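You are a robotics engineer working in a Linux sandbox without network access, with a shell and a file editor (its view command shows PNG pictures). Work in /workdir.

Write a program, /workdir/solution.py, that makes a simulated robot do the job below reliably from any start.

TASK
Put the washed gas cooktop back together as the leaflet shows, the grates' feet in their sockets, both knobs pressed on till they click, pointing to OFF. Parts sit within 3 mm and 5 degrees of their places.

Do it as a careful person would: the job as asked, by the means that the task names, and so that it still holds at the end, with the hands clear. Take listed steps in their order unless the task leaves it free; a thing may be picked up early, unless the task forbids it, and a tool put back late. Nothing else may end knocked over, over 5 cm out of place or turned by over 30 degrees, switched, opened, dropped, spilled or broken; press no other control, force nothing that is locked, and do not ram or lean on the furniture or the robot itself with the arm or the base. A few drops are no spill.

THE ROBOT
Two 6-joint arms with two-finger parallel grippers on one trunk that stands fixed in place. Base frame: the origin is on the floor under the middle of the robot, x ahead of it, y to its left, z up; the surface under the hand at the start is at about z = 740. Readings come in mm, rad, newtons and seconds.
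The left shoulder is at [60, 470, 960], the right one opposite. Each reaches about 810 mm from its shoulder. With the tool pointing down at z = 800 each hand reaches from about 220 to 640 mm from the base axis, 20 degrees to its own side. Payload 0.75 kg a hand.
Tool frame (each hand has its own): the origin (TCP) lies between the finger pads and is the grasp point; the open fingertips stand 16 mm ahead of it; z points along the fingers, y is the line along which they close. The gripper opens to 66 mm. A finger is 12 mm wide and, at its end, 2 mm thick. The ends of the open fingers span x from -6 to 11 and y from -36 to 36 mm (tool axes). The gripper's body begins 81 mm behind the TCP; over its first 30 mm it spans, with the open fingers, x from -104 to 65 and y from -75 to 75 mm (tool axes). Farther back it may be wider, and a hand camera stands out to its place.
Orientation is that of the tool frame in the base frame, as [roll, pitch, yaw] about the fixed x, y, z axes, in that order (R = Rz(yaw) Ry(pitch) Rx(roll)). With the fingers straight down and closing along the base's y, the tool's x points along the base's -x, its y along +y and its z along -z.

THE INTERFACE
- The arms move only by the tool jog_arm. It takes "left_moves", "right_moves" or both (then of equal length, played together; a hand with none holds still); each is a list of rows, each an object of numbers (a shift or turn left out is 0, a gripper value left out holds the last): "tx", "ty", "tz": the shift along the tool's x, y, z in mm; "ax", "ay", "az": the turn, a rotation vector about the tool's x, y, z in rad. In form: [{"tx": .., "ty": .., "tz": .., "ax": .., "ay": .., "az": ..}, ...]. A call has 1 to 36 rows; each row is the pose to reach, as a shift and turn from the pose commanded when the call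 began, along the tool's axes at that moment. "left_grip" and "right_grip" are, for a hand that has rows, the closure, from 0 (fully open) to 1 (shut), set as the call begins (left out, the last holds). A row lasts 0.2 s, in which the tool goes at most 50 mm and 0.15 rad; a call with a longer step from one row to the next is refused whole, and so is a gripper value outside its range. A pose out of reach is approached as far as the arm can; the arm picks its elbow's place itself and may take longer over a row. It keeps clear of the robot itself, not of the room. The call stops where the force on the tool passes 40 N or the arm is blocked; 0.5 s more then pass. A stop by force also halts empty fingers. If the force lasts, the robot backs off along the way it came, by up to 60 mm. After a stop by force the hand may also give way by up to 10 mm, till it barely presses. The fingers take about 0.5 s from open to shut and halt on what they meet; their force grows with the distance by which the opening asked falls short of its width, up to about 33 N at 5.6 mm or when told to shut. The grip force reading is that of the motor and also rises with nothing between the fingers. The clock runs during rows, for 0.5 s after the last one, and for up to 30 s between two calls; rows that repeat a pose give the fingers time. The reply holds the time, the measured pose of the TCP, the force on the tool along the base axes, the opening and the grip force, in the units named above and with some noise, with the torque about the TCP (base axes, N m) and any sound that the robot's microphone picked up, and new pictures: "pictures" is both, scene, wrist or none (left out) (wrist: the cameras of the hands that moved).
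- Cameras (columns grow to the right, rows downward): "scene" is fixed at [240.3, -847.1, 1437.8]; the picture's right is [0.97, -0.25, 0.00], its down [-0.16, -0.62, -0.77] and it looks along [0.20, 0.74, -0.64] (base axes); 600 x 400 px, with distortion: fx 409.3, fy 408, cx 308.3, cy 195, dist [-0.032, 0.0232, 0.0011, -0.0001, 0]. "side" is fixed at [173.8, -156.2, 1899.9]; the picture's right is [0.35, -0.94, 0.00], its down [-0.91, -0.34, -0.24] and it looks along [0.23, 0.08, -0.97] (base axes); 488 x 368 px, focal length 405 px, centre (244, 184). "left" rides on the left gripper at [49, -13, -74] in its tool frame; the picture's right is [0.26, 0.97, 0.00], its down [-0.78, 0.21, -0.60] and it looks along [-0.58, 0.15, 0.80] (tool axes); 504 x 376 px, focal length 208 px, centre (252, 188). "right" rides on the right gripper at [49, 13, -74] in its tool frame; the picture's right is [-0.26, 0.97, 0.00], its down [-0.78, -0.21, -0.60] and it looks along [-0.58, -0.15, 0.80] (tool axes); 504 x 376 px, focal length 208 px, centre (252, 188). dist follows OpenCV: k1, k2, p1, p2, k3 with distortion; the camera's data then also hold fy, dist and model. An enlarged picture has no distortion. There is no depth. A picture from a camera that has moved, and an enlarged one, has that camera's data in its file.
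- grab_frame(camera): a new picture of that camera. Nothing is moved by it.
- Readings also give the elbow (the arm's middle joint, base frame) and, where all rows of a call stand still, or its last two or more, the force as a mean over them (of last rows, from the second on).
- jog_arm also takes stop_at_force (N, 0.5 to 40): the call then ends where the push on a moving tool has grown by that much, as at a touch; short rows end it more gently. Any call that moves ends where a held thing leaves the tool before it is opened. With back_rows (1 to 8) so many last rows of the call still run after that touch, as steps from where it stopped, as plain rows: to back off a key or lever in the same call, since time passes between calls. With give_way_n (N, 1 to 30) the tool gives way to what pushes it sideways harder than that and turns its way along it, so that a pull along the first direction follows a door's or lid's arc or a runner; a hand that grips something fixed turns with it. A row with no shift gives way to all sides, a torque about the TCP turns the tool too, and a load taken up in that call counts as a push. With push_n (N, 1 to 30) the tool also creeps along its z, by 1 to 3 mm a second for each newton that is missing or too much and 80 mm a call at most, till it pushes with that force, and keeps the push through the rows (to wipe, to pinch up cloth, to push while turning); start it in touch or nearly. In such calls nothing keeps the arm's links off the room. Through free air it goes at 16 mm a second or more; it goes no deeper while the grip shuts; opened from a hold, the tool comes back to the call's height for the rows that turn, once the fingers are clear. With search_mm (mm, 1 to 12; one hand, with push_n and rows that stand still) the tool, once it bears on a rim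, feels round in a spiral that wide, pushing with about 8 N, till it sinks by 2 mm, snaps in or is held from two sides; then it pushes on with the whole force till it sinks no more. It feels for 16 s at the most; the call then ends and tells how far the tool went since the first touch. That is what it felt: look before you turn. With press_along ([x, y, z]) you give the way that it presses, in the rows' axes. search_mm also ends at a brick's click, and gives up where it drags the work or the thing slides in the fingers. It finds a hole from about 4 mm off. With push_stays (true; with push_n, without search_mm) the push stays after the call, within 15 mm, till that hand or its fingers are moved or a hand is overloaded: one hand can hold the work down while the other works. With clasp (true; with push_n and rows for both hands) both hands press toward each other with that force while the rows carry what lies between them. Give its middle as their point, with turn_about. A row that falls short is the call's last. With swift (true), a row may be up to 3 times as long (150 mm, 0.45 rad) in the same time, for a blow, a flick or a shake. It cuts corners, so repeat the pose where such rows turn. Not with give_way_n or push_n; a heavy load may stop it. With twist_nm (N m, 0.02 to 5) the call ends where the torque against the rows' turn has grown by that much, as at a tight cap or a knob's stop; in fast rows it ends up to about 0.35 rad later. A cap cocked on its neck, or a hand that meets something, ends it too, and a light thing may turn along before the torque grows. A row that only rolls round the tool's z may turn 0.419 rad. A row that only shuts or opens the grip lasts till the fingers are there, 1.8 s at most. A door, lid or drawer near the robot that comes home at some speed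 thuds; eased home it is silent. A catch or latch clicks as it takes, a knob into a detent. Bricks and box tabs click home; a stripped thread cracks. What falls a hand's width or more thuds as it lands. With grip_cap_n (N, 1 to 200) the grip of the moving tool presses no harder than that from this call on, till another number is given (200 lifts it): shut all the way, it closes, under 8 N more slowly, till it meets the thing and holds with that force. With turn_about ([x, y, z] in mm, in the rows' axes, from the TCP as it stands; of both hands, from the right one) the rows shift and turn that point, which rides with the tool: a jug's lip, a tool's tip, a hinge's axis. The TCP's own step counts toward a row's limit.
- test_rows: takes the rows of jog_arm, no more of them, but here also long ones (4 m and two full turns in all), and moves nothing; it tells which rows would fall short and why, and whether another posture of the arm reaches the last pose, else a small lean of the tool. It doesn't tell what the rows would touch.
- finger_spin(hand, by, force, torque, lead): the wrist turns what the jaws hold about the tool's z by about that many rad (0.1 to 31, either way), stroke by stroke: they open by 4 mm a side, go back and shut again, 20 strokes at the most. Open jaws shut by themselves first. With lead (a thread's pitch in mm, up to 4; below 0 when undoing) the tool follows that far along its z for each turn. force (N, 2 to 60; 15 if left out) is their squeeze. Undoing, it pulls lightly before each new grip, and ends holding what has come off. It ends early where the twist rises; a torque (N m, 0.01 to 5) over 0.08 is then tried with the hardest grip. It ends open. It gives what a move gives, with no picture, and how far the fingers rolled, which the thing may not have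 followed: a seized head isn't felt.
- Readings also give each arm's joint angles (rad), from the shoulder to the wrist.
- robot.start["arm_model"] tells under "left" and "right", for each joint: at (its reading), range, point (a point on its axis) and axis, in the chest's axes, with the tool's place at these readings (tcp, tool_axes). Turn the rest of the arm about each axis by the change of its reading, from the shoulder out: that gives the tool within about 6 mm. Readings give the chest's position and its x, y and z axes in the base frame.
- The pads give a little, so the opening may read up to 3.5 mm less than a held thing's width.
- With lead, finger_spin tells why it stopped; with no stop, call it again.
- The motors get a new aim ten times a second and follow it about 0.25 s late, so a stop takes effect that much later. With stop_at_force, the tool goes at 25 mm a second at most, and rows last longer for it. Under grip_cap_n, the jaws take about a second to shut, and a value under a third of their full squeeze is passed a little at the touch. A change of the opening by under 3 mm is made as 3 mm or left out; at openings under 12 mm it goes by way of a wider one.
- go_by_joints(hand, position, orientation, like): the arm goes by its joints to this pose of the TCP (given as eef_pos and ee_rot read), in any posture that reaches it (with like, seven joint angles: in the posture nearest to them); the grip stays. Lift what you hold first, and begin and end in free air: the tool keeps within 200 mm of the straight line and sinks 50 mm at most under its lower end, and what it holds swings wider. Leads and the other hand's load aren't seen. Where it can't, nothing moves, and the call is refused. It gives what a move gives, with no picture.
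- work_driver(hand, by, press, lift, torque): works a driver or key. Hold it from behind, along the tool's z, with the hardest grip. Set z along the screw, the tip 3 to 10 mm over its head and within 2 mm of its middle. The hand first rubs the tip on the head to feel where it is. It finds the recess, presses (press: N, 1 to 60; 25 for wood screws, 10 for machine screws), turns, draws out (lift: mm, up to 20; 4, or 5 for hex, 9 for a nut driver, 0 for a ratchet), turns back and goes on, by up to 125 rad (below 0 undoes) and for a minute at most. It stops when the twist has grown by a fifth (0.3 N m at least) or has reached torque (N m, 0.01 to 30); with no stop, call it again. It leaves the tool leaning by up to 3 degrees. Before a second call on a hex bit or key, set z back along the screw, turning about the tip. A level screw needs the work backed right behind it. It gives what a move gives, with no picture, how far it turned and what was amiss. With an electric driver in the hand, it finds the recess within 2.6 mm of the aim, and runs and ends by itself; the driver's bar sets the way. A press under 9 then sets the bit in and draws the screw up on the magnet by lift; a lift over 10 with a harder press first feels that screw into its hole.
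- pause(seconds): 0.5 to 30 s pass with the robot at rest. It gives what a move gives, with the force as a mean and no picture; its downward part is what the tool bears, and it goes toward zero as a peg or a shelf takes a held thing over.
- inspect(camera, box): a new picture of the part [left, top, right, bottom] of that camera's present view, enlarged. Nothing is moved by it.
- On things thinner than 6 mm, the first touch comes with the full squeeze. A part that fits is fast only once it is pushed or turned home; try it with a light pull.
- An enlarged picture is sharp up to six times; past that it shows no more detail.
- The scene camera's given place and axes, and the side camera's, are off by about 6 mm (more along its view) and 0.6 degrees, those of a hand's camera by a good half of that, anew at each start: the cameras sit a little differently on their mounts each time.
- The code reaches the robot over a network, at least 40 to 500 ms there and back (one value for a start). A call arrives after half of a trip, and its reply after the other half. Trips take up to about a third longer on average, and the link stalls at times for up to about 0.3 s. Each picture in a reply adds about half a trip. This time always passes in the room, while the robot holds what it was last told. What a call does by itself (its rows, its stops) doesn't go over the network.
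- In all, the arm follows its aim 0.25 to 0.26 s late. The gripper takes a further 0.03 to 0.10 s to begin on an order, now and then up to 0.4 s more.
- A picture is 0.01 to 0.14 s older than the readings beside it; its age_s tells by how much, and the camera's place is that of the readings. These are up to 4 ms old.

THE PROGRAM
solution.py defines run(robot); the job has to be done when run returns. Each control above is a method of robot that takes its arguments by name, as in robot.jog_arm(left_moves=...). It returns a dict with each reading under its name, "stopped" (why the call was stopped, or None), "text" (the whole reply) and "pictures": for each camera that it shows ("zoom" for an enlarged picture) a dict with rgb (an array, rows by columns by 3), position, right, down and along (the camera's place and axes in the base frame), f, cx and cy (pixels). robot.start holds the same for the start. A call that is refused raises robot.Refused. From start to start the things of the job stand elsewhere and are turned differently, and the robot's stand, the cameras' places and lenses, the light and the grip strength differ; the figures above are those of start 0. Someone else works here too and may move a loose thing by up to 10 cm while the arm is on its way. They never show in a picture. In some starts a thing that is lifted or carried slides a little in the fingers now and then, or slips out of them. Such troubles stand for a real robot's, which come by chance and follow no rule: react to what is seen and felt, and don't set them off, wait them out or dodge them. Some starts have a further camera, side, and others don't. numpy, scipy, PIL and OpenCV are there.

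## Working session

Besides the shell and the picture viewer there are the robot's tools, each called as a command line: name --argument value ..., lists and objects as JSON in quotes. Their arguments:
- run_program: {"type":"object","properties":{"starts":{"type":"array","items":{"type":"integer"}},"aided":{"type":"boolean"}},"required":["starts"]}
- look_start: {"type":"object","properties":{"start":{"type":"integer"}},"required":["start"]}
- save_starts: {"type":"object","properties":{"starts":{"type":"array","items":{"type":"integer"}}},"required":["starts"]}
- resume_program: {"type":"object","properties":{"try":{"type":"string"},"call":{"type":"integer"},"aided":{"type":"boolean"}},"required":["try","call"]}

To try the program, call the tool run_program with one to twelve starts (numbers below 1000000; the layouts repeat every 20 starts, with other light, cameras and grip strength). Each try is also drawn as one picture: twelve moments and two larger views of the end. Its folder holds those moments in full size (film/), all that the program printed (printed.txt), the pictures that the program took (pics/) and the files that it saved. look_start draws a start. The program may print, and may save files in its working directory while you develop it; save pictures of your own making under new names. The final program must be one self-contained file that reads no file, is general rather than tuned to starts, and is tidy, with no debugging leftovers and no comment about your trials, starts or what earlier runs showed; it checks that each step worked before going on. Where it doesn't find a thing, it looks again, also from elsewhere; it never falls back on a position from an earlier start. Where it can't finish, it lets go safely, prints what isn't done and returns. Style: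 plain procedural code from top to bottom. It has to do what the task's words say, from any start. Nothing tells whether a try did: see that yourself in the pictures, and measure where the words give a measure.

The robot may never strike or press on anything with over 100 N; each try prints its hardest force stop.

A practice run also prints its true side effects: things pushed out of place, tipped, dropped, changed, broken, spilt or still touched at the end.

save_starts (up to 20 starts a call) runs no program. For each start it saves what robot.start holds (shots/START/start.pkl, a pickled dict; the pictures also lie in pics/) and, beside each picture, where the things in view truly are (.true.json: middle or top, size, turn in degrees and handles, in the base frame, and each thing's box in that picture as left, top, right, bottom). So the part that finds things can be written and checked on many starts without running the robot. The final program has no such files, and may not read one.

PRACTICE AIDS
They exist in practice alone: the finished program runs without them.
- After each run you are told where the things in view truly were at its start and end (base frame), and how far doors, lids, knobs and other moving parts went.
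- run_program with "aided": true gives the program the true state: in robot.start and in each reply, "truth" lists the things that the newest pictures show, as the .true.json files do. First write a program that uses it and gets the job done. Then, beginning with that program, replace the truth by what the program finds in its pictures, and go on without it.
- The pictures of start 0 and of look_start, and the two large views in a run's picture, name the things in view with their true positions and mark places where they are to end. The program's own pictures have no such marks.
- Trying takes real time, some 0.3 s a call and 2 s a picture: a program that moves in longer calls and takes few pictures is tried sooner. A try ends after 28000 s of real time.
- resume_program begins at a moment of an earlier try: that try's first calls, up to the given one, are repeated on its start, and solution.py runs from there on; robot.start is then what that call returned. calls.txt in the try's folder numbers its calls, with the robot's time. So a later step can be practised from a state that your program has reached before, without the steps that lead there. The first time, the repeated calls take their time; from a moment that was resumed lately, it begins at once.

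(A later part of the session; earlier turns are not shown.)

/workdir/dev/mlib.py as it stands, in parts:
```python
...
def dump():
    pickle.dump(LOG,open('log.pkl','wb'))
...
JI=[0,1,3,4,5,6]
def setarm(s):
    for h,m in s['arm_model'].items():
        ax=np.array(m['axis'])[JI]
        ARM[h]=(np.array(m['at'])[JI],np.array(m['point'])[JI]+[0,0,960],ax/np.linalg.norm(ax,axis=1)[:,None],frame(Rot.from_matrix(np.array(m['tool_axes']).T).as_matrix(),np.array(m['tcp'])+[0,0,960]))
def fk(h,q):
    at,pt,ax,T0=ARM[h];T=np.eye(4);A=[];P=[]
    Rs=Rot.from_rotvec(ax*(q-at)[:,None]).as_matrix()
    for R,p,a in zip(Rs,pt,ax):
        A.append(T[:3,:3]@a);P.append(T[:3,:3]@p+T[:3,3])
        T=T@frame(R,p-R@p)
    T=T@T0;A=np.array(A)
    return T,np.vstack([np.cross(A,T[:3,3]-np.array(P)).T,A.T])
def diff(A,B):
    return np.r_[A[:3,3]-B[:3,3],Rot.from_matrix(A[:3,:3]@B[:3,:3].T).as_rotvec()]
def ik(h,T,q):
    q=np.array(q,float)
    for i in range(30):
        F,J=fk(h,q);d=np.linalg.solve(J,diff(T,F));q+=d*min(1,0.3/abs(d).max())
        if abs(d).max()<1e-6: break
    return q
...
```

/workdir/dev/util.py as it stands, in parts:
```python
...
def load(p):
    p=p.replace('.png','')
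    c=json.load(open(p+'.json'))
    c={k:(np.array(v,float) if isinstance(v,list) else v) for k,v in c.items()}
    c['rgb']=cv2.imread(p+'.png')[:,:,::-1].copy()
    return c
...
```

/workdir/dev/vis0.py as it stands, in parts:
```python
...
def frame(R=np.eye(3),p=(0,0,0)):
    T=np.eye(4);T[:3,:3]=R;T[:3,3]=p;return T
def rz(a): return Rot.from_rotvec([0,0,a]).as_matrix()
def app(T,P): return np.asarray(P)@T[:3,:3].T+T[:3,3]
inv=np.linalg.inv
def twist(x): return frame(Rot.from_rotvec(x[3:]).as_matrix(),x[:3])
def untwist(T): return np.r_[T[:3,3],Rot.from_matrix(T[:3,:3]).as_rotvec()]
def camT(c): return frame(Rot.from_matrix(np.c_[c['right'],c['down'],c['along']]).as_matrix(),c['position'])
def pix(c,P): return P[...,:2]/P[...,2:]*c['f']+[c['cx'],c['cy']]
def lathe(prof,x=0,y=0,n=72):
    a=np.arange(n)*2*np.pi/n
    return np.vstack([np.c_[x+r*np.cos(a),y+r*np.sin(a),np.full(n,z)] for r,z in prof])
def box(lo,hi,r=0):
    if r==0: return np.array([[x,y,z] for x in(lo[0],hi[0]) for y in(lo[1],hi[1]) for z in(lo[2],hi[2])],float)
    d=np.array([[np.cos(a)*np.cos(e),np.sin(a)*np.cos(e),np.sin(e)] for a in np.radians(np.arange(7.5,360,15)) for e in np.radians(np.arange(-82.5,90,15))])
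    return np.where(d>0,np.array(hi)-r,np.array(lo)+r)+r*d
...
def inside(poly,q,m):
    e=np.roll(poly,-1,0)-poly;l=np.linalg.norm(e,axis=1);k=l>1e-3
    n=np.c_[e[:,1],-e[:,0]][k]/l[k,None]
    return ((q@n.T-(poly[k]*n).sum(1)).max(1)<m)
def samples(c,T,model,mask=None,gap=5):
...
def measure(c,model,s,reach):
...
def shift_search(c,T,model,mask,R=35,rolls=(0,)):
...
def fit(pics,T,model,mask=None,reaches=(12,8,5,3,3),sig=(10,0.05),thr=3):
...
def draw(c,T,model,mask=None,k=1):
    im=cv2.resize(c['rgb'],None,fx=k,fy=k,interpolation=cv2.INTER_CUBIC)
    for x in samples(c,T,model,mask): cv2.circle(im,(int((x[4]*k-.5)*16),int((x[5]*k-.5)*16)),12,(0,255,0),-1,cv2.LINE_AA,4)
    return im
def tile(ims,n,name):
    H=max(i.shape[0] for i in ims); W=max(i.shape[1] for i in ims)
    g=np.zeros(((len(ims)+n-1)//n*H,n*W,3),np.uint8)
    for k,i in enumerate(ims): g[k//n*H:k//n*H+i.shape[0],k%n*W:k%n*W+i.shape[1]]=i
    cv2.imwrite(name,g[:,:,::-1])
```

View /workdir/view/a.png

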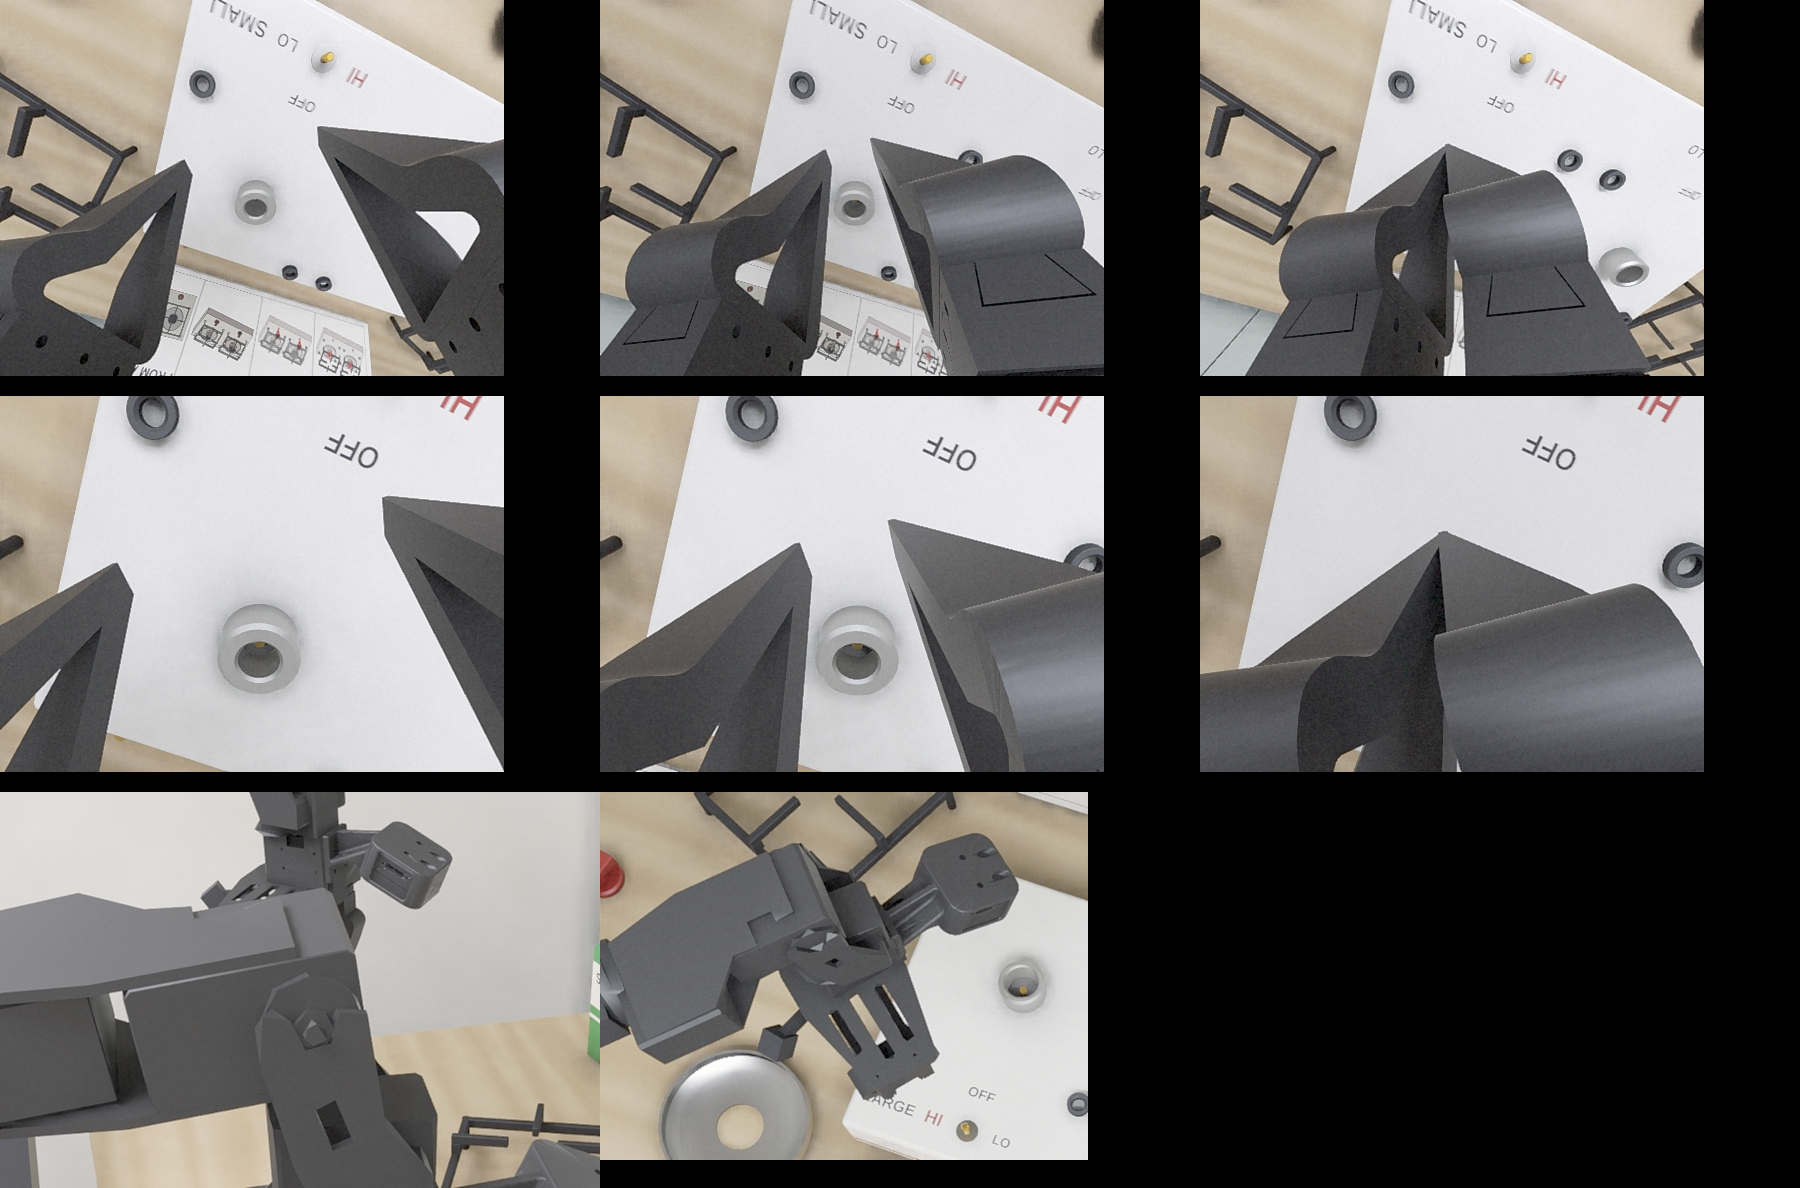

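```bash
cd /workdir; cat > dev/fing.py <<'E'
from vis0 import *
def mount(h):
    s=1 if h=='left' else -1
    return frame(Rot.from_matrix(np.array([[.256*s,.9667,0],[-.7759,.2055*s,-.5964],[-.5765,.1527*s,.8027]]).T).as_matrix(),(48.7,-12.9*s,-73.7))
E
cat > dev/t7.py <<'E'
import sys; sys.path.insert(0,'dev')
from fing import *
M=mount('right')@twist(np.r_[0,-.4,-3.4,np.radians([-.4,-.1,0])])
def bp(u,v,ax,val):
    d=M[:3,:3]@[(u-252)/208.5,(v-188)/208.5,1];return M[:3,3]+d*(val-M[ax,3])/d[ax]
print('inner face y=-33');
for p in[(185,160),(191,176),(62,228),(40,233),(20,255),(12,290),(25,320),(0,376),(158,345),(140,365),(134,376)]: print(p,bp(*p,1,-33))
print('y=+33')
for p in[(317,127),(319,145),(400,166),(440,156),(480,180),(504,215),(420,350),(440,368)]: print(p,bp(*p,1,33))
print('y=-11.2')
for p in[(226,150),(231,168),(166,214),(135,219),(113,260),(125,305),(92,376),(217,345)]: print(p,bp(*p,1,-11.2))
E
python3 dev/t7.py
```

```text
inner face y=-33
(185, 160) [  9.1  -33.    16.93]
(191, 176) [  0.65 -33.    14.54]
(62, 228) [ 29.56 -33.   -46.72]
(40, 233) [ 31.83 -33.   -49.96]
(20, 255) [ 31.48 -33.   -54.55]
(12, 290) [ 28.43 -33.   -59.12]
(25, 320) [ 23.49 -33.   -61.73]
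(0, 376) [ 21.16 -33.   -68.36]
(158, 345) [-14.33 -33.   -54.7 ]
(140, 365) [ -9.24 -33.   -60.48]
(134, 376) [ -8.37 -33.   -62.83]
y=+33
(317, 127) [ 9.58 33.   16.43]
(319, 145) [ 0.97 33.   15.22]
(400, 166) [ 26.85  33.   -45.69]
(440, 156) [ 32.83  33.   -52.9 ]
(480, 180) [ 33.1   33.   -58.53]
(504, 215) [ 31.35  33.   -61.9 ]
(420, 350) [ -7.36  33.   -62.24]
(440, 368) [ -2.55  33.   -66.06]
y=-11.2
(226, 150) [  8.74 -11.2   17.63]
(231, 168) [  0.04 -11.2   14.36]
(166, 214) [ 26.62 -11.2  -45.4 ]
(135, 219) [ 32.25 -11.2  -52.18]
(113, 260) [ 31.77 -11.2  -59.46]
(125, 305) [ 26.3  -11.2  -62.97]
(92, 376) [ 26.3  -11.2  -70.38]
(217, 345) [ -7.63 -11.2  -58.14]
```

```bash
cd /workdir; cat >> dev/fing.py <<'E'
FG=dict(xa=9,xb=0.6,za=16.5,zb=15,t0=1.5,xn=27,tn=20,xf=-9,tf=3,yn=0,yf=0,y0=0)
def fmodel(G,op):
    g=type('g',(),G);M=[]
    for s in(-1,1):
        P=np.array([[g.xa,g.y0,g.za],[g.xb,g.y0,g.zb],[g.xa,g.y0+g.t0,g.za],[g.xb,g.y0+g.t0,g.zb],[g.xn,g.yn,-45],[g.xn,g.tn,-45],[g.xf,g.yf,-55],[g.xf,g.tf,-55]])
        M.append(dict(pts=(P+[0,op/2,0])*[1,s,1],ch='dark',keep=lambda P,e:P[:,2]>np.where(P[:,0]>3,-25,-45)))
        B=lathe([(12,0),(12,22)])[:,[0,2,1]]+[21,op/2,-58]
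        M.append(dict(pts=np.vstack([B,box((-5,op/2,-75),(28,op/2+22,-60))])*[1,s,1]))
    return M
E
cat > dev/t8.py <<'E'
import sys; sys.path.insert(0,'dev')
from fing import *
from scipy.optimize import least_squares
V=[]
for s in(0,9,12,15,16):
    L=pickle.load(open(f'runs/007_start{s}/log.pkl','rb'))
    for h in('left','right'):
        F=[l for l in L if l['tag']=='finger' and l['hand']==h]
        P=[(c,op) for l,op in zip(F,(65.9,44.2,22.4,0)) for c in l['pics']]
        T=inv(mount(h));M=fmodel(FG,65.9)
        T=shift_search(P[0][0],T,M,None,R=15)
        T=fit([P[0][0]],T,M,sig=(2,.01))[0]
        V.append(dict(h=h,s=s,P=P[:6],T=T))
G=dict(FG);free=[k for k in G if k not in('tf',)]
for reach in(10,6,4,3,3):
    O=[]
    for k,v in enumerate(V):
        for c,op in v['P']:
            M=fmodel(G,op);s=samples(c,v['T'],M,gap=4)
            off,g=measure(c,M,s,reach);ok=g>8
            O.append((k,c,op,s[ok],s[ok,4:6]+off[ok,None]*s[ok,6:8]))
    nf=len(free)
    def res(x):
        G1=dict(G);G1.update(zip(free,x));out=[]
        Ms={op:fmodel(G1,op) for op in(65.9,44.2,22.4)}
        Ts=[inv(mount(v['h'])@twist(x[nf+6*k:][:6]*[1,1,1,.01,.01,.01])) for k,v in enumerate(V)]
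        for k,c,op,s,q in O:
            A=np.vstack([Ms[op][0]['pts'],Ms[op][2]['pts']]);b=(s[:,0]*4).astype(int)
            P=A[b+s[:,1].astype(int)]*(1-s[:,3:4])+A[b+s[:,2].astype(int)]*s[:,3:4]
            out.append(((q-pix(c,app(Ts[k],P)))*s[:,6:8]).sum(1))
        return np.r_[np.concatenate(out),(x[nf:].reshape(-1,6)/[2,2,3,.5,.5,.5]).ravel()*.7,(x[:nf]-x0[:nf])*.05]
    x0=np.r_[[G[k] for k in free],np.ravel([untwist(inv(mount(v['h']))@inv(v['T']))*[1,1,1,100,100,100] for v in V])]
    r=least_squares(res,x0,loss='cauchy',f_scale=max(.7,reach/4),max_nfev=12);x=r.x
    G.update(zip(free,x))
    for k,v in enumerate(V): v['T']=inv(mount(v['h'])@twist(x[nf+6*k:][:6]*[1,1,1,.01,.01,.01]))
    print(reach,len(r.fun),round(np.median(abs(r.fun)),3),{k:round(float(G[k]),2) for k in free})
for k,v in enumerate(V): print(v['s'],v['h'],x[nf+6*k:][:6]*[1,1,1,.573,.573,.573])
pickle.dump((G,[(v['s'],v['h'],v['T']) for v in V]),open('dev/F.pkl','wb'))
br=lambda im:(255*(im/255.)**0.55).astype(np.uint8)
tile([br(draw(c,V[1]['T'],fmodel(G,op))) for c,op in V[1]['P'][0::2]+V[1]['P'][1::2]],3,'view/a.png')
E
time python3 dev/t8.py
```

```text
10 8086 0.193 {'xa': 10.23, 'xb': 0.56, 'za': 13.14, 'zb': 12.11, 't0': 1.78, 'xn': 22.28, 'tn': 26.53, 'xf': -21.6, 'yn': 0.53, 'yf': 5.35, 'y0': -0.4}
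6 8294 0.304 {'xa': 9.98, 'xb': 0.34, 'za': 13.06, 'zb': 13.23, 't0': 1.35, 'xn': 21.7, 'tn': 26.11, 'xf': -17.72, 'yn': 1.03, 'yf': 5.35, 'y0': -0.16}
4 8681 0.25 {'xa': 5.68, 'xb': -4.31, 'za': -43.86, 'zb': -44.46, 't0': 1.5, 'xn': 6.07, 'tn': 1.89, 'xf': -10.52, 'yn': 0.48, 'yf': 5.35, 'y0': -0.33}
3 669 0.137 {'xa': 5.6, 'xb': -2.96, 'za': -43.69, 'zb': -44.14, 't0': 1.5, 'xn': 6.07, 'tn': 1.89, 'xf': -10.93, 'yn': 0.48, 'yf': 5.35, 'y0': -0.41}
3 595 0.123 {'xa': 5.0, 'xb': 1.53, 'za': -40.35, 'zb': -40.33, 't0': 1.5, 'xn': 6.07, 'tn': 1.89, 'xf': -10.97, 'yn': 0.48, 'yf': 5.35, 'y0': -0.41}
0 left [  0.01  32.43 -41.43  -0.35   0.12  -0.31]
0 right [ -0.51  32.83 -48.92  -0.04  -0.06  -0.14]
9 left [ -3.56  33.81 -45.6   -0.02  -0.03   0.02]
9 right [ -0.85  31.44 -43.55  -0.04  -0.03  -0.23]
12 left [  0.99  32.42 -45.73  -0.02  -0.02   0.18]
12 right [ -2.73  31.74 -52.33  -0.02  -0.05  -0.03]
15 left [  8.56  33.56 -47.72  -0.     0.07  -0.1 ]
15 right [ -3.81  30.43 -44.17  -0.02  -0.12   0.02]
16 left [  2.77  30.19 -37.78  -0.02  -0.03   0.48]
16 right [  0.45  29.61 -45.08  -0.     0.01   0.06]
real	0m11.209s
user	0m16.772s
sys	0m0.148s
```

View /workdir/view/a.png

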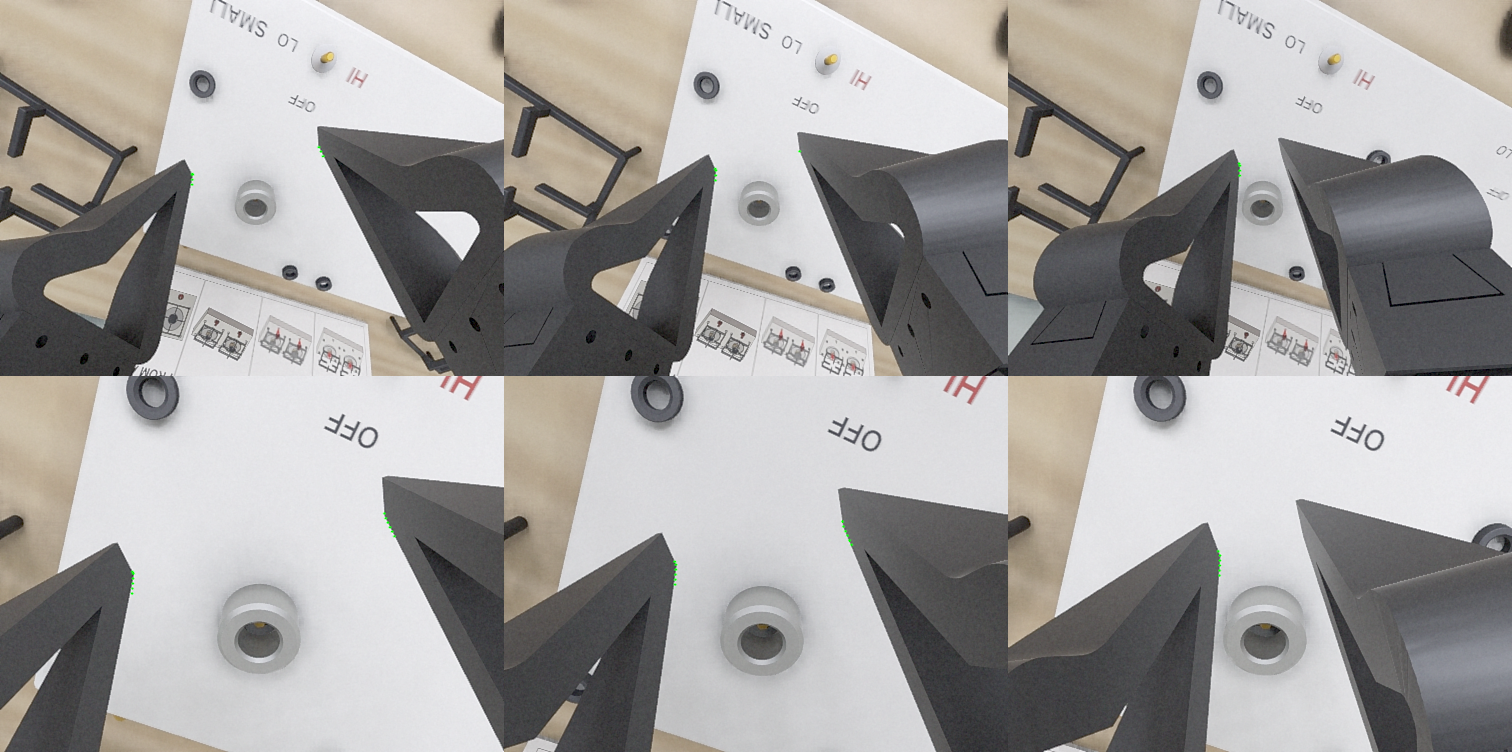

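```bash
cd /workdir; python3 - <<'E'
s=open('dev/t8.py').read()
s=s.replace("r=least_squares(res,x0,loss='cauchy',f_scale=max(.7,reach/4),max_nfev=12);x=r.x",
"""x=x0.copy();npri=len(x)
    for it in range(4):
        w=1/(1+(res(x)/max(.7,reach/(2+it)))**2);w[-npri:]=3
        r=least_squares(lambda x:res(x)*w,x,max_nfev=2);x=r.x""")
s=s.replace("G=dict(FG);free=[k for k in G if k not in('tf',)]","G=dict(FG,o1=44.2,o2=22.4);free=[k for k in G if k not in('tf',)];OP=lambda G,op:{65.9:65.9,44.2:G['o1'],22.4:G['o2']}[op]")
s=s.replace("M=fmodel(G,op);s=","M=fmodel(G,OP(G,op));s=").replace("Ms={op:fmodel(G1,op)","Ms={op:fmodel(G1,OP(G1,op))").replace("fmodel(G,op))) for","fmodel(G,OP(G,op)))) for")
open('dev/t8.py','w').write(s)
E
python3 dev/t8.py
cat > dev/cook.py <<'E'
from vis0 import *
def cookmodel():
    M=[]
    for s in(-1,1):
        for a in(-1,1):
            for b in(-1,1):
                M.append(dict(pts=lathe([(9.35,0),(9.35,6.4),(9.05,6.7)],s*100+a*77,30+b*77,36),ch='dark'))
        M.append(dict(pts=lathe([(19,0),(19,20),(17,22)],s*100,30),ch='dark'))
        M.append(dict(pts=lathe([(9,0),(9,2)],s*100,-97,36),ch='dark',solid=False))
        M.append(dict(pts=lathe([(3,0),(3,20),(1.5,22)],s*100,-97,24)))
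    M.append(dict(pts=box((-200,-125,-60),(200,125,0),5),ch='white',solid=False,gap=3,keep=lambda P,e:P[:,2]>-8))
    return M
E
cat > dev/t9.py <<'E'
import sys; sys.path.insert(0,'dev')
from fing import *
from cook import *
from mlib import fk,ik,diff,JI,setarm
from scipy.optimize import least_squares
G,FT=pickle.load(open('dev/F.pkl','rb'));M=cookmodel()
for s,h,TF in FT:
    L=pickle.load(open(f'runs/007_start{s}/log.pkl','rb'));setarm(dict(arm_model=L[0]['model']))
    t=[t for t in L[0]['truth'] if t['name']=='gas cooktop'][0]
    C0=frame(rz(np.radians(t['yaw'])),t['centre'][:2]+[802])@frame(p=(0,-12,0))
    FM=fmodel(G,65.9)
    def mask(c,q):
        o=np.zeros(len(q),bool)
        for m in FM:
            uv=pix(c,np.maximum(app(TF,m['pts']),[-1e9,-1e9,3]));o|=inside(cv2.convexHull(uv.astype(np.float32))[:,0],q,6)
        return o
    D=[]
    for l in L[1:]:
        if l['tag']=='pose' and l['hand']==h:
            c=l['pics'][0];T=inv(camT(c))@C0
            T=shift_search(c,T,M,mask,rolls=(-.08,-.04,0,.04,.08))
            T=fit([c],T,M,mask)[0]
            T,_,sc,md=fit(l['pics'],T,M,mask,reaches=(4,3))
            if sc>.7: D.append((ik(h,camT(c)@inv(mount(h)),l['q'][JI]),T))
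            else: print('low',sc)
    for mode in (0,1):
      def res(x):
        C=frame(p=(x[12],x[13],0))@C0@frame(rz(x[14]))
        out=[diff(C@inv(T),fk(h,q+x[:6])[0]@(inv(TF) if mode else mount(h))@twist(x[6:12]))*[1,1,1,300,300,300]/.4 for q,T in D]
        return np.r_[np.ravel(out),x[:6]/0.03,x[6:9]/(.3 if mode else 3),x[9:12]/.005,x[12:14]/.5,x[14]/.005]
      r=least_squares(res,np.zeros(15),x_scale=np.r_[[.01]*6,1,1,1,.01,.01,.01,1,1,.01])
      print(s,h,np.degrees(r.x[:6]),r.x[6:9],np.degrees(r.x[9:12]),'rms',(np.sqrt((r.fun[:6*len(D)].reshape(-1,6)**2).mean(0))*.4))
E
python3 dev/t9.py
```

```text
10 8088 0.187 {'xa': 12.24, 'xb': 3.21, 'za': 8.32, 'zb': 7.71, 't0': 1.54, 'xn': 23.18, 'tn': 22.13, 'xf': -17.36, 'yn': -1.92, 'yf': 2.62, 'y0': -2.72, 'o1': 45.73, 'o2': 25.56}
6 8996 0.138 {'xa': 11.15, 'xb': 1.81, 'za': 11.04, 'zb': 10.92, 't0': 1.61, 'xn': 22.05, 'tn': 24.75, 'xf': -22.03, 'yn': -0.39, 'yf': 4.61, 'y0': -1.94, 'o1': 45.22, 'o2': 24.51}
4 8673 0.132 {'xa': 12.61, 'xb': 3.67, 'za': 7.59, 'zb': 7.5, 't0': 1.57, 'xn': 22.89, 'tn': 21.64, 'xf': -18.96, 'yn': -1.49, 'yf': 4.61, 'y0': -3.27, 'o1': 46.1, 'o2': 26.29}
3 9330 0.128 {'xa': 12.67, 'xb': 3.75, 'za': 7.45, 'zb': 7.34, 't0': 1.59, 'xn': 22.88, 'tn': 21.73, 'xf': -18.97, 'yn': -1.19, 'yf': 4.61, 'y0': -3.28, 'o1': 46.11, 'o2': 26.3}
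3 9421 0.127 {'xa': 12.68, 'xb': 3.76, 'za': 7.43, 'zb': 7.31, 't0': 1.59, 'xn': 22.88, 'tn': 21.72, 'xf': -18.97, 'yn': -0.67, 'yf': 4.61, 'y0': -3.29, 'o1': 46.11, 'o2': 26.31}
0 left [ 0.45  1.71  4.26  0.17  0.31 -0.52]
0 right [-0.82  0.85 -2.75 -0.28 -0.24 -0.15]
9 left [-2.56  1.72  0.2  -0.41 -0.03 -0.15]
9 right [-1.74 -0.05  2.24  0.01  0.11 -0.19]
12 left [1.5  1.15 0.24 0.12 0.03 0.14]
12 right [-3.04  0.42 -5.72  0.1  -0.15  0.08]
15 left [ 8.05  1.73 -1.56 -0.11  0.34 -0.31]
15 right [-3.54 -0.46  1.62  0.2  -0.48  0.13]
16 left [ 3.11 -1.19  7.41 -0.08  0.03  0.43]
16 right [-0.13 -1.57  0.78  0.02 -0.09  0.23]
0 left [ 0.66  0.31 -0.11 -2.14  0.34 -1.49] [-0.95  2.84  3.16] [ 0.03 -0.07  0.01] rms [0.42 0.31 0.48 0.25 0.44 0.33]
0 left [ 0.73  0.19 -0.14 -2.15  0.46 -1.7 ] [-0.56  0.33 -0.1 ] [-0.12 -0.27  0.38] rms [0.51 0.53 0.45 0.25 0.43 0.36]
0 right [-0.23 -0.71  0.8   1.24 -1.02  1.43] [-0.34 -0.84 -2.12] [-0.49 -0.06  0.01] rms [0.27 0.16 0.55 0.19 0.32 0.08]
0 right [-0.18 -0.6   0.86  1.25 -1.16  1.52] [ 0.1  -0.5  -0.06] [-0.24  0.21  0.1 ] rms [0.39 0.37 0.49 0.14 0.33 0.08]
9 left [-0.09  0.49 -0.84 -0.09  1.58 -1.13] [-3.86  2.52 -0.46] [-0.52 -0.22 -0.09] rms [0.25 0.23 0.51 0.11 0.23 0.07]
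9 left [-0.04  0.43 -0.89 -0.09  1.69 -0.95] [-0.42  0.26 -0.06] [-0.12 -0.32  0.21] rms [0.42 0.35 0.45 0.09 0.24 0.1 ]
9 right [-0.03 -0.28  0.25  0.24 -0.28  2.87] [-1.41 -1.25  2.63] [-0.21  0.17  0.24] rms [0.16 0.51 0.28 0.56 0.21 0.3 ]
9 right [-0.01 -0.23  0.31  0.24 -0.38  3.12] [ 0.   -0.38 -0.01] [-0.24  0.2   0.24] rms [0.18 0.59 0.29 0.57 0.22 0.3 ]
12 left [ 0.58  0.19 -0.19 -1.56  0.02  2.24] [-0.14  1.32 -0.38] [-0.06  0.03 -0.05] rms [0.34 0.25 0.31 0.28 0.28 0.19]
12 left [ 0.64  0.14 -0.2  -1.57  0.06  2.66] [-0.44  0.04 -0.11] [-0.16 -0.25  0.15] rms [0.31 0.47 0.28 0.29 0.28 0.19]
12 right [-0.08  0.92 -0.93 -0.61  1.5  -0.54] [-2.09  1.49 -8.16] [-0.16  0.04  0.03] rms [0.61 0.32 0.77 0.3  0.96 0.21]
12 right [-0.04  0.68 -0.89 -0.62  1.69 -0.47] [ 0.29  0.16 -0.51] [-0.24  0.26 -0.14] rms [0.67 0.72 0.7  0.32 0.95 0.25]
15 left [ 1.53  0.98 -1.16 -4.8   1.1   0.92] [ 7.32  2.86 -2.55] [-0.29  0.06 -0.06] rms [0.49 0.36 0.7  0.16 0.23 0.39]
15 left [ 1.58  0.88 -1.19 -4.8   1.22  0.71] [-0.29  0.33 -0.12] [-0.17 -0.16  0.1 ] rms [0.45 0.55 0.61 0.14 0.23 0.39]
15 right [ 0.14 -0.29  0.11 -0.6   0.14 -0.11] [-2.9  -2.68  3.77] [ 0.05 -0.17 -0.1 ] rms [1.73 0.33 0.71 0.36 1.56 0.5 ]
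15 right [ 0.2  -0.03  0.13 -0.58 -0.13 -0.23] [ 0.21 -0.55  0.29] [-0.16  0.19 -0.1 ] rms [1.88 0.27 0.84 0.37 1.56 0.49]
16 left [ 0.43 -0.33  0.55 -0.69 -1.35 -0.4 ] [ 1.53 -1.92  7.75] [-0.26  0.19  0.14] rms [0.32 0.26 0.29 0.25 0.27 0.19]
16 left [ 0.49 -0.27  0.55 -0.68 -1.4   0.2 ] [-0.35 -0.19  0.08] [-0.19 -0.18  0.19] rms [0.48 0.27 0.3  0.24 0.26 0.2 ]
16 right [-0.9   0.33 -0.6   1.39  1.7   0.95] [ 1.36 -1.25  0.34] [-0.12  0.13  0.12] rms [0.16 0.26 0.62 0.14 0.18 0.23]
16 right [-0.84  0.3  -0.64  1.38  1.76  1.1 ] [ 0.49  0.1  -0.05] [-0.13  0.32 -0.23] rms [0.32 0.41 0.59 0.15 0.18 0.24]
```

```bash
cd /workdir; sed -i "s/not in('tf',)/not in('tf','y0','yn','yf')/" dev/t8.py; python3 dev/t8.py | tail -11; python3 dev/t9.py | awk 'NR%2==0'
```

```text
3 8404 0.141 {'xa': 14.27, 'xb': 7.37, 'za': 0.41, 'zb': 0.49, 't0': -5.61, 'xn': 25.97, 'tn': 11.42, 'xf': -12.9, 'o1': 47.64, 'o2': 29.39}
0 left [ 1.57  1.95  3.57  0.05  0.18 -0.47]
0 right [-1.88  1.33 -2.87 -0.23 -0.15 -0.22]
9 left [-1.3   2.14 -0.19 -0.38 -0.08 -0.11]
9 right [-2.68  0.45  1.72  0.01  0.17 -0.23]
12 left [ 2.49  1.48 -0.11  0.07 -0.05  0.17]
12 right [-3.96  0.85 -5.56  0.12 -0.05  0.  ]
15 left [ 8.49  2.12 -1.73 -0.06  0.3  -0.27]
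15 right [-4.43 -0.04  1.21  0.15 -0.36  0.05]
16 left [ 3.92 -0.61  6.51 -0.06 -0.02  0.46]
16 right [-1.26 -0.95  0.4   0.06  0.    0.15]
0 left [ 0.79  0.3  -0.23 -2.16  0.46 -1.34] [-0.84  0.35  0.04] [-0.01 -0.33  0.56] rms [0.64 0.54 0.41 0.23 0.44 0.4 ]
0 right [-0.14 -0.57  0.87  1.25 -1.2   1.83] [ 0.36 -0.62 -0.07] [-0.3   0.31 -0.08] rms [0.51 0.5  0.48 0.14 0.32 0.09]
9 left [ 0.01  0.48 -0.9  -0.1   1.65 -0.63] [-0.76  0.17 -0.  ] [-0.15 -0.46  0.42] rms [0.55 0.48 0.46 0.1  0.23 0.1 ]
9 right [ 0.03 -0.16  0.3   0.24 -0.43  3.39] [ 0.25 -0.46  0.06] [-0.24  0.29  0.07] rms [0.32 0.65 0.28 0.58 0.23 0.3 ]
12 left [ 0.67  0.19 -0.2  -1.57  0.02  2.92] [-0.69  0.01 -0.06] [-0.11 -0.34  0.33] rms [0.41 0.57 0.31 0.29 0.29 0.21]
12 right [-0.01  0.66 -0.84 -0.59  1.65 -0.15] [ 0.52  0.01 -0.56] [-0.25  0.34 -0.32] rms [0.62 0.78 0.7  0.3  0.93 0.23]
15 left [ 1.6   0.9  -1.18 -4.8   1.17  0.85] [-0.38  0.22 -0.11] [-0.22 -0.21  0.17] rms [0.42 0.55 0.63 0.15 0.24 0.4 ]
15 right [ 0.23  0.03  0.11 -0.59 -0.16  0.08] [ 0.43 -0.63  0.35] [-0.12  0.25 -0.26] rms [1.93 0.36 0.88 0.36 1.55 0.5 ]
16 left [ 0.52 -0.16  0.51 -0.68 -1.48  0.43] [-0.57 -0.28  0.22] [-0.21 -0.26  0.33] rms [0.68 0.34 0.32 0.25 0.25 0.19]
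16 right [-0.8   0.37 -0.65  1.38  1.71  1.41] [ 0.76 -0.05 -0.02] [-0.16  0.42 -0.41] rms [0.48 0.5  0.62 0.17 0.17 0.23]
```

View /workdir/view/a.png

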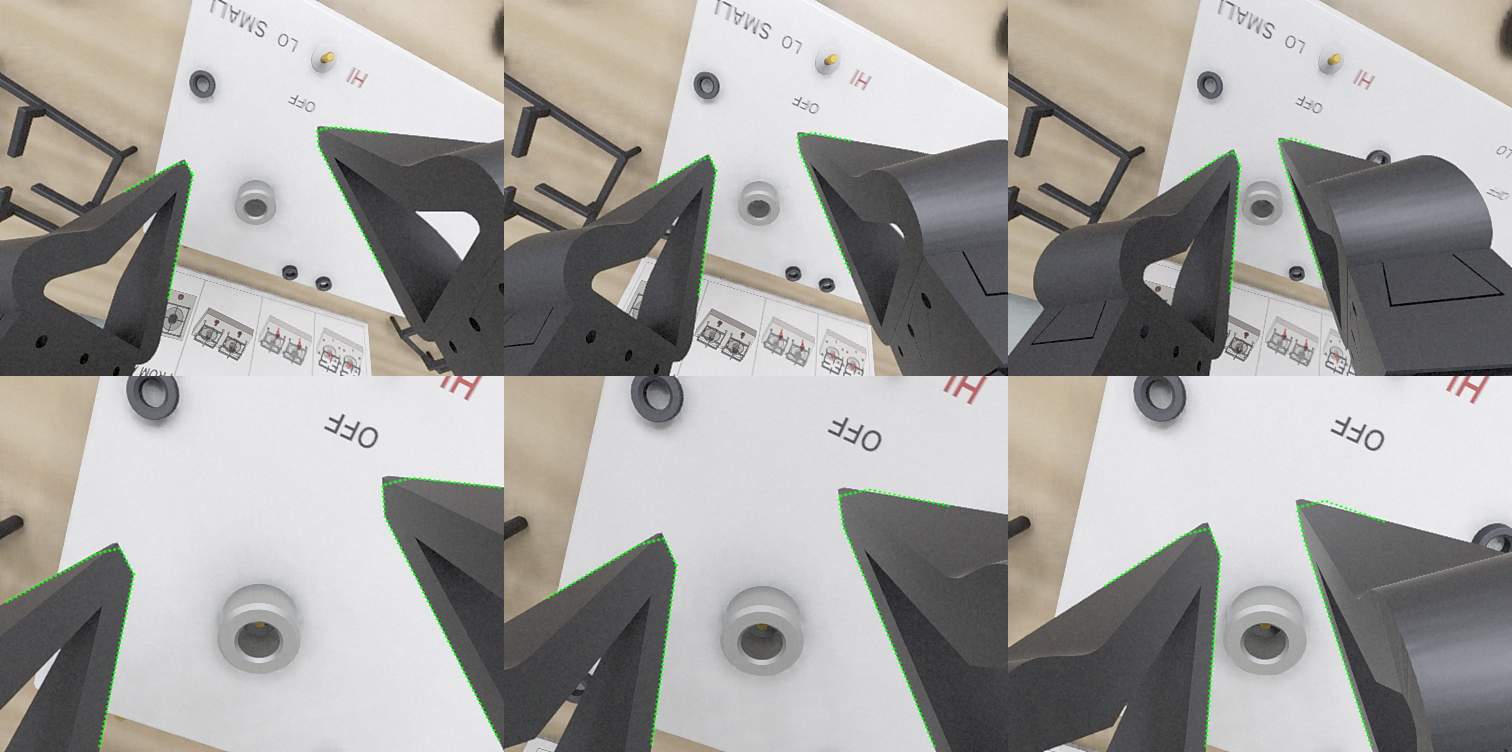

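```bash
cd /workdir; sed -i "s/not in('tf','y0','yn','yf')/not in('tf','o1','o2')/; s/w\[-npri:\]=3/w[-npri:]=1/" dev/t8.py; python3 dev/t8.py | tail -12; python3 dev/t9.py | awk 'NR%2==0' | cut -c1-90
```

```text
3 5823 0.189 {'xa': 13.17, 'xb': 3.23, 'za': 1.66, 'zb': 1.84, 't0': 1.42, 'xn': 23.42, 'tn': 19.41, 'xf': -11.57, 'yn': 0.23, 'yf': 5.37, 'y0': -0.15}
3 6949 0.192 {'xa': 12.23, 'xb': 2.26, 'za': 4.71, 'zb': 4.88, 't0': 1.4, 'xn': 23.1, 'tn': 20.65, 'xf': -12.88, 'yn': -0.02, 'yf': 5.37, 'y0': -0.1}
0 left [ 1.23  5.61 -6.78  0.01 -0.31 -0.79]
0 right [ -1.85   5.01 -14.33  -0.23   0.44   0.06]
9 left [ -1.34   5.74 -11.25  -0.52  -1.02  -0.46]
9 right [-2.59  3.88 -8.94 -0.02  0.69 -0.01]
12 left [  2.42   5.2  -11.11   0.1   -0.58  -0.06]
12 right [ -3.92   4.74 -17.56   0.3    0.33   0.25]
15 left [  9.13   5.86 -13.06  -0.12   0.01  -0.47]
15 right [-4.34  3.56 -9.56  0.26 -0.04  0.3 ]
16 left [ 4.13  2.69 -3.21 -0.07 -0.61  0.26]
16 right [ -1.21   2.42 -10.48   0.12   0.69   0.44]
0 left [ 0.72  1.46 -0.64 -2.14 -0.26 -1.18] [-0.75  0.19  2.04] [-0.    0.18  0.89] rms [
0 right [-0.15  0.72  0.38  1.26 -1.98  2.16] [ 0.33 -0.63  2.11] [-0.33 -0.23 -0.45] rms 
9 left [-0.02  1.73 -1.39 -0.09  0.93 -0.1 ] [-0.68  0.06  2.17] [-0.05  0.29  1.01] rms [
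9 right [ 0.01  1.04 -0.17  0.25 -1.15  3.66] [ 0.19 -0.49  2.17] [-0.23 -0.18 -0.19] rms 
12 left [ 0.62  1.42 -0.64 -1.57 -0.73  3.22] [-0.64 -0.09  2.04] [-0.17  0.15  0.64] rms 
12 right [-0.04  1.97 -1.29 -0.57  0.79  0.09] [ 0.54 -0.01  1.81] [-0.41 -0.08 -0.6 ] rms
15 left [ 1.53  2.19 -1.7  -4.82  0.44  1.08] [-0.58  0.19  2.07] [-0.18  0.07  0.38] rms 
15 right [ 0.21  1.25 -0.36 -0.58 -0.89  0.25] [ 0.43 -0.68  2.42] [-0.25 -0.13 -0.46] rms
16 left [ 0.51  0.97  0.05 -0.69 -2.12  0.77] [-0.58 -0.35  2.08] [-0.23  0.23  0.67] rms 
16 right [-0.8   1.56 -1.06  1.39  0.95  1.79] [ 0.69 -0.07  2.14] [-0.25 -0.17 -0.82] rms
```

```bash
cd /workdir; python3 - <<'E'
s=open('dev/t8.py').read()
s=s.replace("r=least_squares(lambda x:res(x)*w,x,max_nfev=2);x=r.x",
"""f=res(x);J=np.array([(res(x+1e-3*e)-f)/1e-3 for e in np.eye(len(x))]).T
        x=x-np.linalg.solve(J.T@(J*w[:,None]**2),J.T@(w**2*f));r=type('r',(),dict(fun=f))""")
s=s.replace("(x[nf:].reshape(-1,6)/[2,2,3,.5,.5,.5]).ravel()*.7","((x[nf:].reshape(-1,6)-K)/[1,1,1,.5,.5,.5]).ravel()")
s=s.replace("V=[]","""V=[]
K=np.array([[-0.95,2.84,3.16,0.03,-0.07,0.01],[-0.34,-0.84,-2.12,-0.49,-0.06,0.01],[-3.86,2.52,-0.46,-0.52,-0.22,-0.09],[-1.41,-1.25,2.63,-0.21,0.17,0.24],[-0.14,1.32,-0.38,-0.06,0.03,-0.05],[-2.09,1.49,-8.16,-0.16,0.04,0.03],[7.32,2.86,-2.55,-0.29,0.06,-0.06],[-2.9,-2.68,3.77,0.05,-0.17,-0.1],[1.53,-1.92,7.75,-0.26,0.19,0.14],[1.36,-1.25,0.34,-0.12,0.13,0.12]])/[1,1,1,.573,.573,.573]""")
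s=s.replace("(x[:nf]-x0[:nf])*.05","(x[:nf]-x0[:nf])*.1")
open('dev/t8.py','w').write(s)
E
python3 dev/t8.py | tail -15; python3 dev/t9.py | awk 'NR%2==0' | cut -c1-90
```

```text
10 8086 0.189 {'xa': 8.69, 'xb': -1.02, 'za': 15.04, 'zb': 14.33, 't0': 1.64, 'xn': 21.58, 'tn': 27.17, 'xf': -22.99, 'yn': 0.53, 'yf': 5.31, 'y0': -0.38}
6 8593 0.267 {'xa': 8.32, 'xb': -1.56, 'za': 14.93, 'zb': 15.17, 't0': 1.32, 'xn': 21.23, 'tn': 25.65, 'xf': -18.41, 'yn': 0.41, 'yf': 5.31, 'y0': -0.04}
4 8977 0.258 {'xa': 8.3, 'xb': -1.78, 'za': 15.68, 'zb': 15.93, 't0': 1.29, 'xn': 21.63, 'tn': 25.16, 'xf': -17.99, 'yn': 0.14, 'yf': 5.31, 'y0': 0.01}
3 8912 0.253 {'xa': 8.35, 'xb': -1.73, 'za': 15.66, 'zb': 15.86, 't0': 1.32, 'xn': 21.61, 'tn': 25.27, 'xf': -17.97, 'yn': 0.22, 'yf': 5.31, 'y0': -0.02}
3 8907 0.248 {'xa': 8.37, 'xb': -1.7, 'za': 15.63, 'zb': 15.8, 't0': 1.32, 'xn': 21.59, 'tn': 25.34, 'xf': -17.97, 'yn': 0.35, 'yf': 5.31, 'y0': -0.04}
0 left [ 0.5   2.15  3.99  0.   -0.44 -0.75]
0 right [-1.16  1.28 -3.42 -0.37  0.58  0.03]
9 left [-1.96  2.03 -0.39 -0.66 -1.21 -0.44]
9 right [-1.84  0.32  1.87 -0.08  0.81 -0.03]
12 left [ 1.64  1.66 -0.27  0.06 -0.68 -0.02]
12 right [-3.18  1.06 -6.63  0.2   0.44  0.21]
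15 left [ 7.69  2.1  -2.31 -0.29  0.25 -0.45]
15 right [-3.44 -0.02  1.28  0.2  -0.    0.25]
16 left [ 2.94 -0.96  7.47 -0.22 -0.46  0.3 ]
16 right [-0.46 -1.23  0.41  0.03  0.8   0.4 ]
0 left [ 0.74  0.23 -0.14 -2.17  0.44 -1.44] [-0.52  0.19 -0.08] [0.03 0.33 0.77] rms [0.4
0 right [-0.18 -0.52  0.84  1.23 -1.2   1.87] [ 0.1  -0.57  0.05] [-0.17 -0.38 -0.34] rms 
9 left [-0.03  0.51 -0.93 -0.13  1.68 -0.44] [-0.48  0.21  0.06] [0.12 0.51 0.88] rms [0.4
9 right [ 0.   -0.17  0.29  0.22 -0.4   3.39] [-0.04 -0.45  0.02] [-0.16 -0.33 -0.11] rms 
12 left [ 0.64  0.21 -0.2  -1.59  0.02  2.9 ] [-0.4  -0.08 -0.04] [-0.11  0.28  0.5 ] rms 
12 right [-0.04  0.77 -0.89 -0.63  1.59 -0.23] [ 0.27  0.03 -0.35] [-0.33 -0.18 -0.44] rms
15 left [ 1.56  0.96 -1.22 -4.8   1.18  0.6 ] [-0.2   0.27  0.01] [-0.   -0.    0.14] rms 
15 right [ 0.2   0.01  0.14 -0.6  -0.16 -0.1 ] [ 0.13 -0.67  0.32] [-0.17 -0.2  -0.31] rms
16 left [ 0.49 -0.27  0.56 -0.7  -1.4   0.31] [-0.25 -0.29  0.04] [-0.06  0.22  0.4 ] rms 
16 right [-0.84  0.36 -0.66  1.36  1.74  1.46] [0.48 0.02 0.01] [-0.14 -0.32 -0.68] rms [0
```

```bash
cd /workdir; sed -i "s/^FG=.*/FG=dict(xa=8.7,xb=-1.2,za=16.4,zb=16.3,t0=1.77,xn=21.5,tn=26,xf=-20,tf=10,yn=2,yf=7,y0=0)/" dev/fing.py; sed -i "s/not in('tf','o1','o2')/not in('tf','o1')/; s/in(10,6,4,3,3)/in(6,4,3,3)/" dev/t8.py; python3 dev/t8.py | tail -12; python3 dev/t9.py | awk 'NR%2==0' | cut -c1-90
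```

```text
3 9792 0.128 {'xa': 8.91, 'xb': -0.87, 'za': 14.92, 'zb': 14.74, 't0': 1.75, 'xn': 20.76, 'tn': 28.15, 'xf': -26.08, 'yn': 2.04, 'yf': 6.62, 'y0': -0.43, 'o2': 22.48}
3 9879 0.128 {'xa': 8.91, 'xb': -0.87, 'za': 14.92, 'zb': 14.73, 't0': 1.75, 'xn': 20.77, 'tn': 28.13, 'xf': -26.09, 'yn': 2.36, 'yf': 6.63, 'y0': -0.43, 'o2': 22.49}
0 left [-0.8   1.8   4.34  0.03  0.32 -0.55]
0 right [ 0.4   0.65 -3.34 -0.56 -0.26 -0.11]
9 left [-4.06  1.61 -0.11 -0.69 -0.04 -0.19]
9 right [-0.76 -0.22  2.12 -0.2   0.19 -0.17]
12 left [ 0.44  1.15 -0.09 -0.04 -0.01  0.12]
12 right [-2.1   0.34 -6.64 -0.05 -0.13  0.1 ]
15 left [ 7.6   1.69 -2.06 -0.34  0.32 -0.35]
15 right [-2.55 -0.6   1.47  0.05 -0.52  0.15]
16 left [ 2.21 -1.45  7.81 -0.29 -0.01  0.42]
16 right [ 1.09 -1.9   0.53 -0.19 -0.07  0.26]
0 left [ 0.68  0.17 -0.11 -2.14  0.47 -1.99] [-0.21  0.27 -0.13] [ 0.01 -0.12  0.18] rms [
0 right [-0.24 -0.56  0.84  1.26 -1.17  1.23] [-0.21 -0.39  0.09] [0.01 0.04 0.3 ] rms [0.
9 left [-0.11  0.46 -0.91 -0.08  1.7  -1.28] [-0.01  0.31  0.02] [ 0.13 -0.11 -0.01] rms [
9 right [-0.05 -0.22  0.29  0.25 -0.35  2.91] [-0.27 -0.34  0.02] [-0.05  0.01  0.37] rms 
12 left [ 0.6   0.16 -0.19 -1.56  0.05  2.45] [-0.14  0.05 -0.05] [-0.02 -0.08 -0.01] rms 
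12 right [-0.08  0.78 -0.95 -0.62  1.67 -0.66] [ 0.05  0.27 -0.31] [-0.1   0.11  0.01] rms
15 left [ 1.56  0.93 -1.22 -4.8   1.21  0.6 ] [-0.17  0.39 -0.  ] [ 0.05 -0.07  0.05] rms 
15 right [ 0.16 -0.03  0.12 -0.58 -0.12 -0.47] [-0.04 -0.51  0.33] [-0.02  0.07  0.07] rms
16 left [ 0.46 -0.33  0.57 -0.68 -1.36  0.02] [-0.09 -0.17  0.  ] [ 0.   -0.04  0.06] rms 
16 right [-0.89  0.31 -0.65  1.39  1.77  0.83] [0.16 0.21 0.03] [ 0.07  0.13 -0.04] rms [0
```

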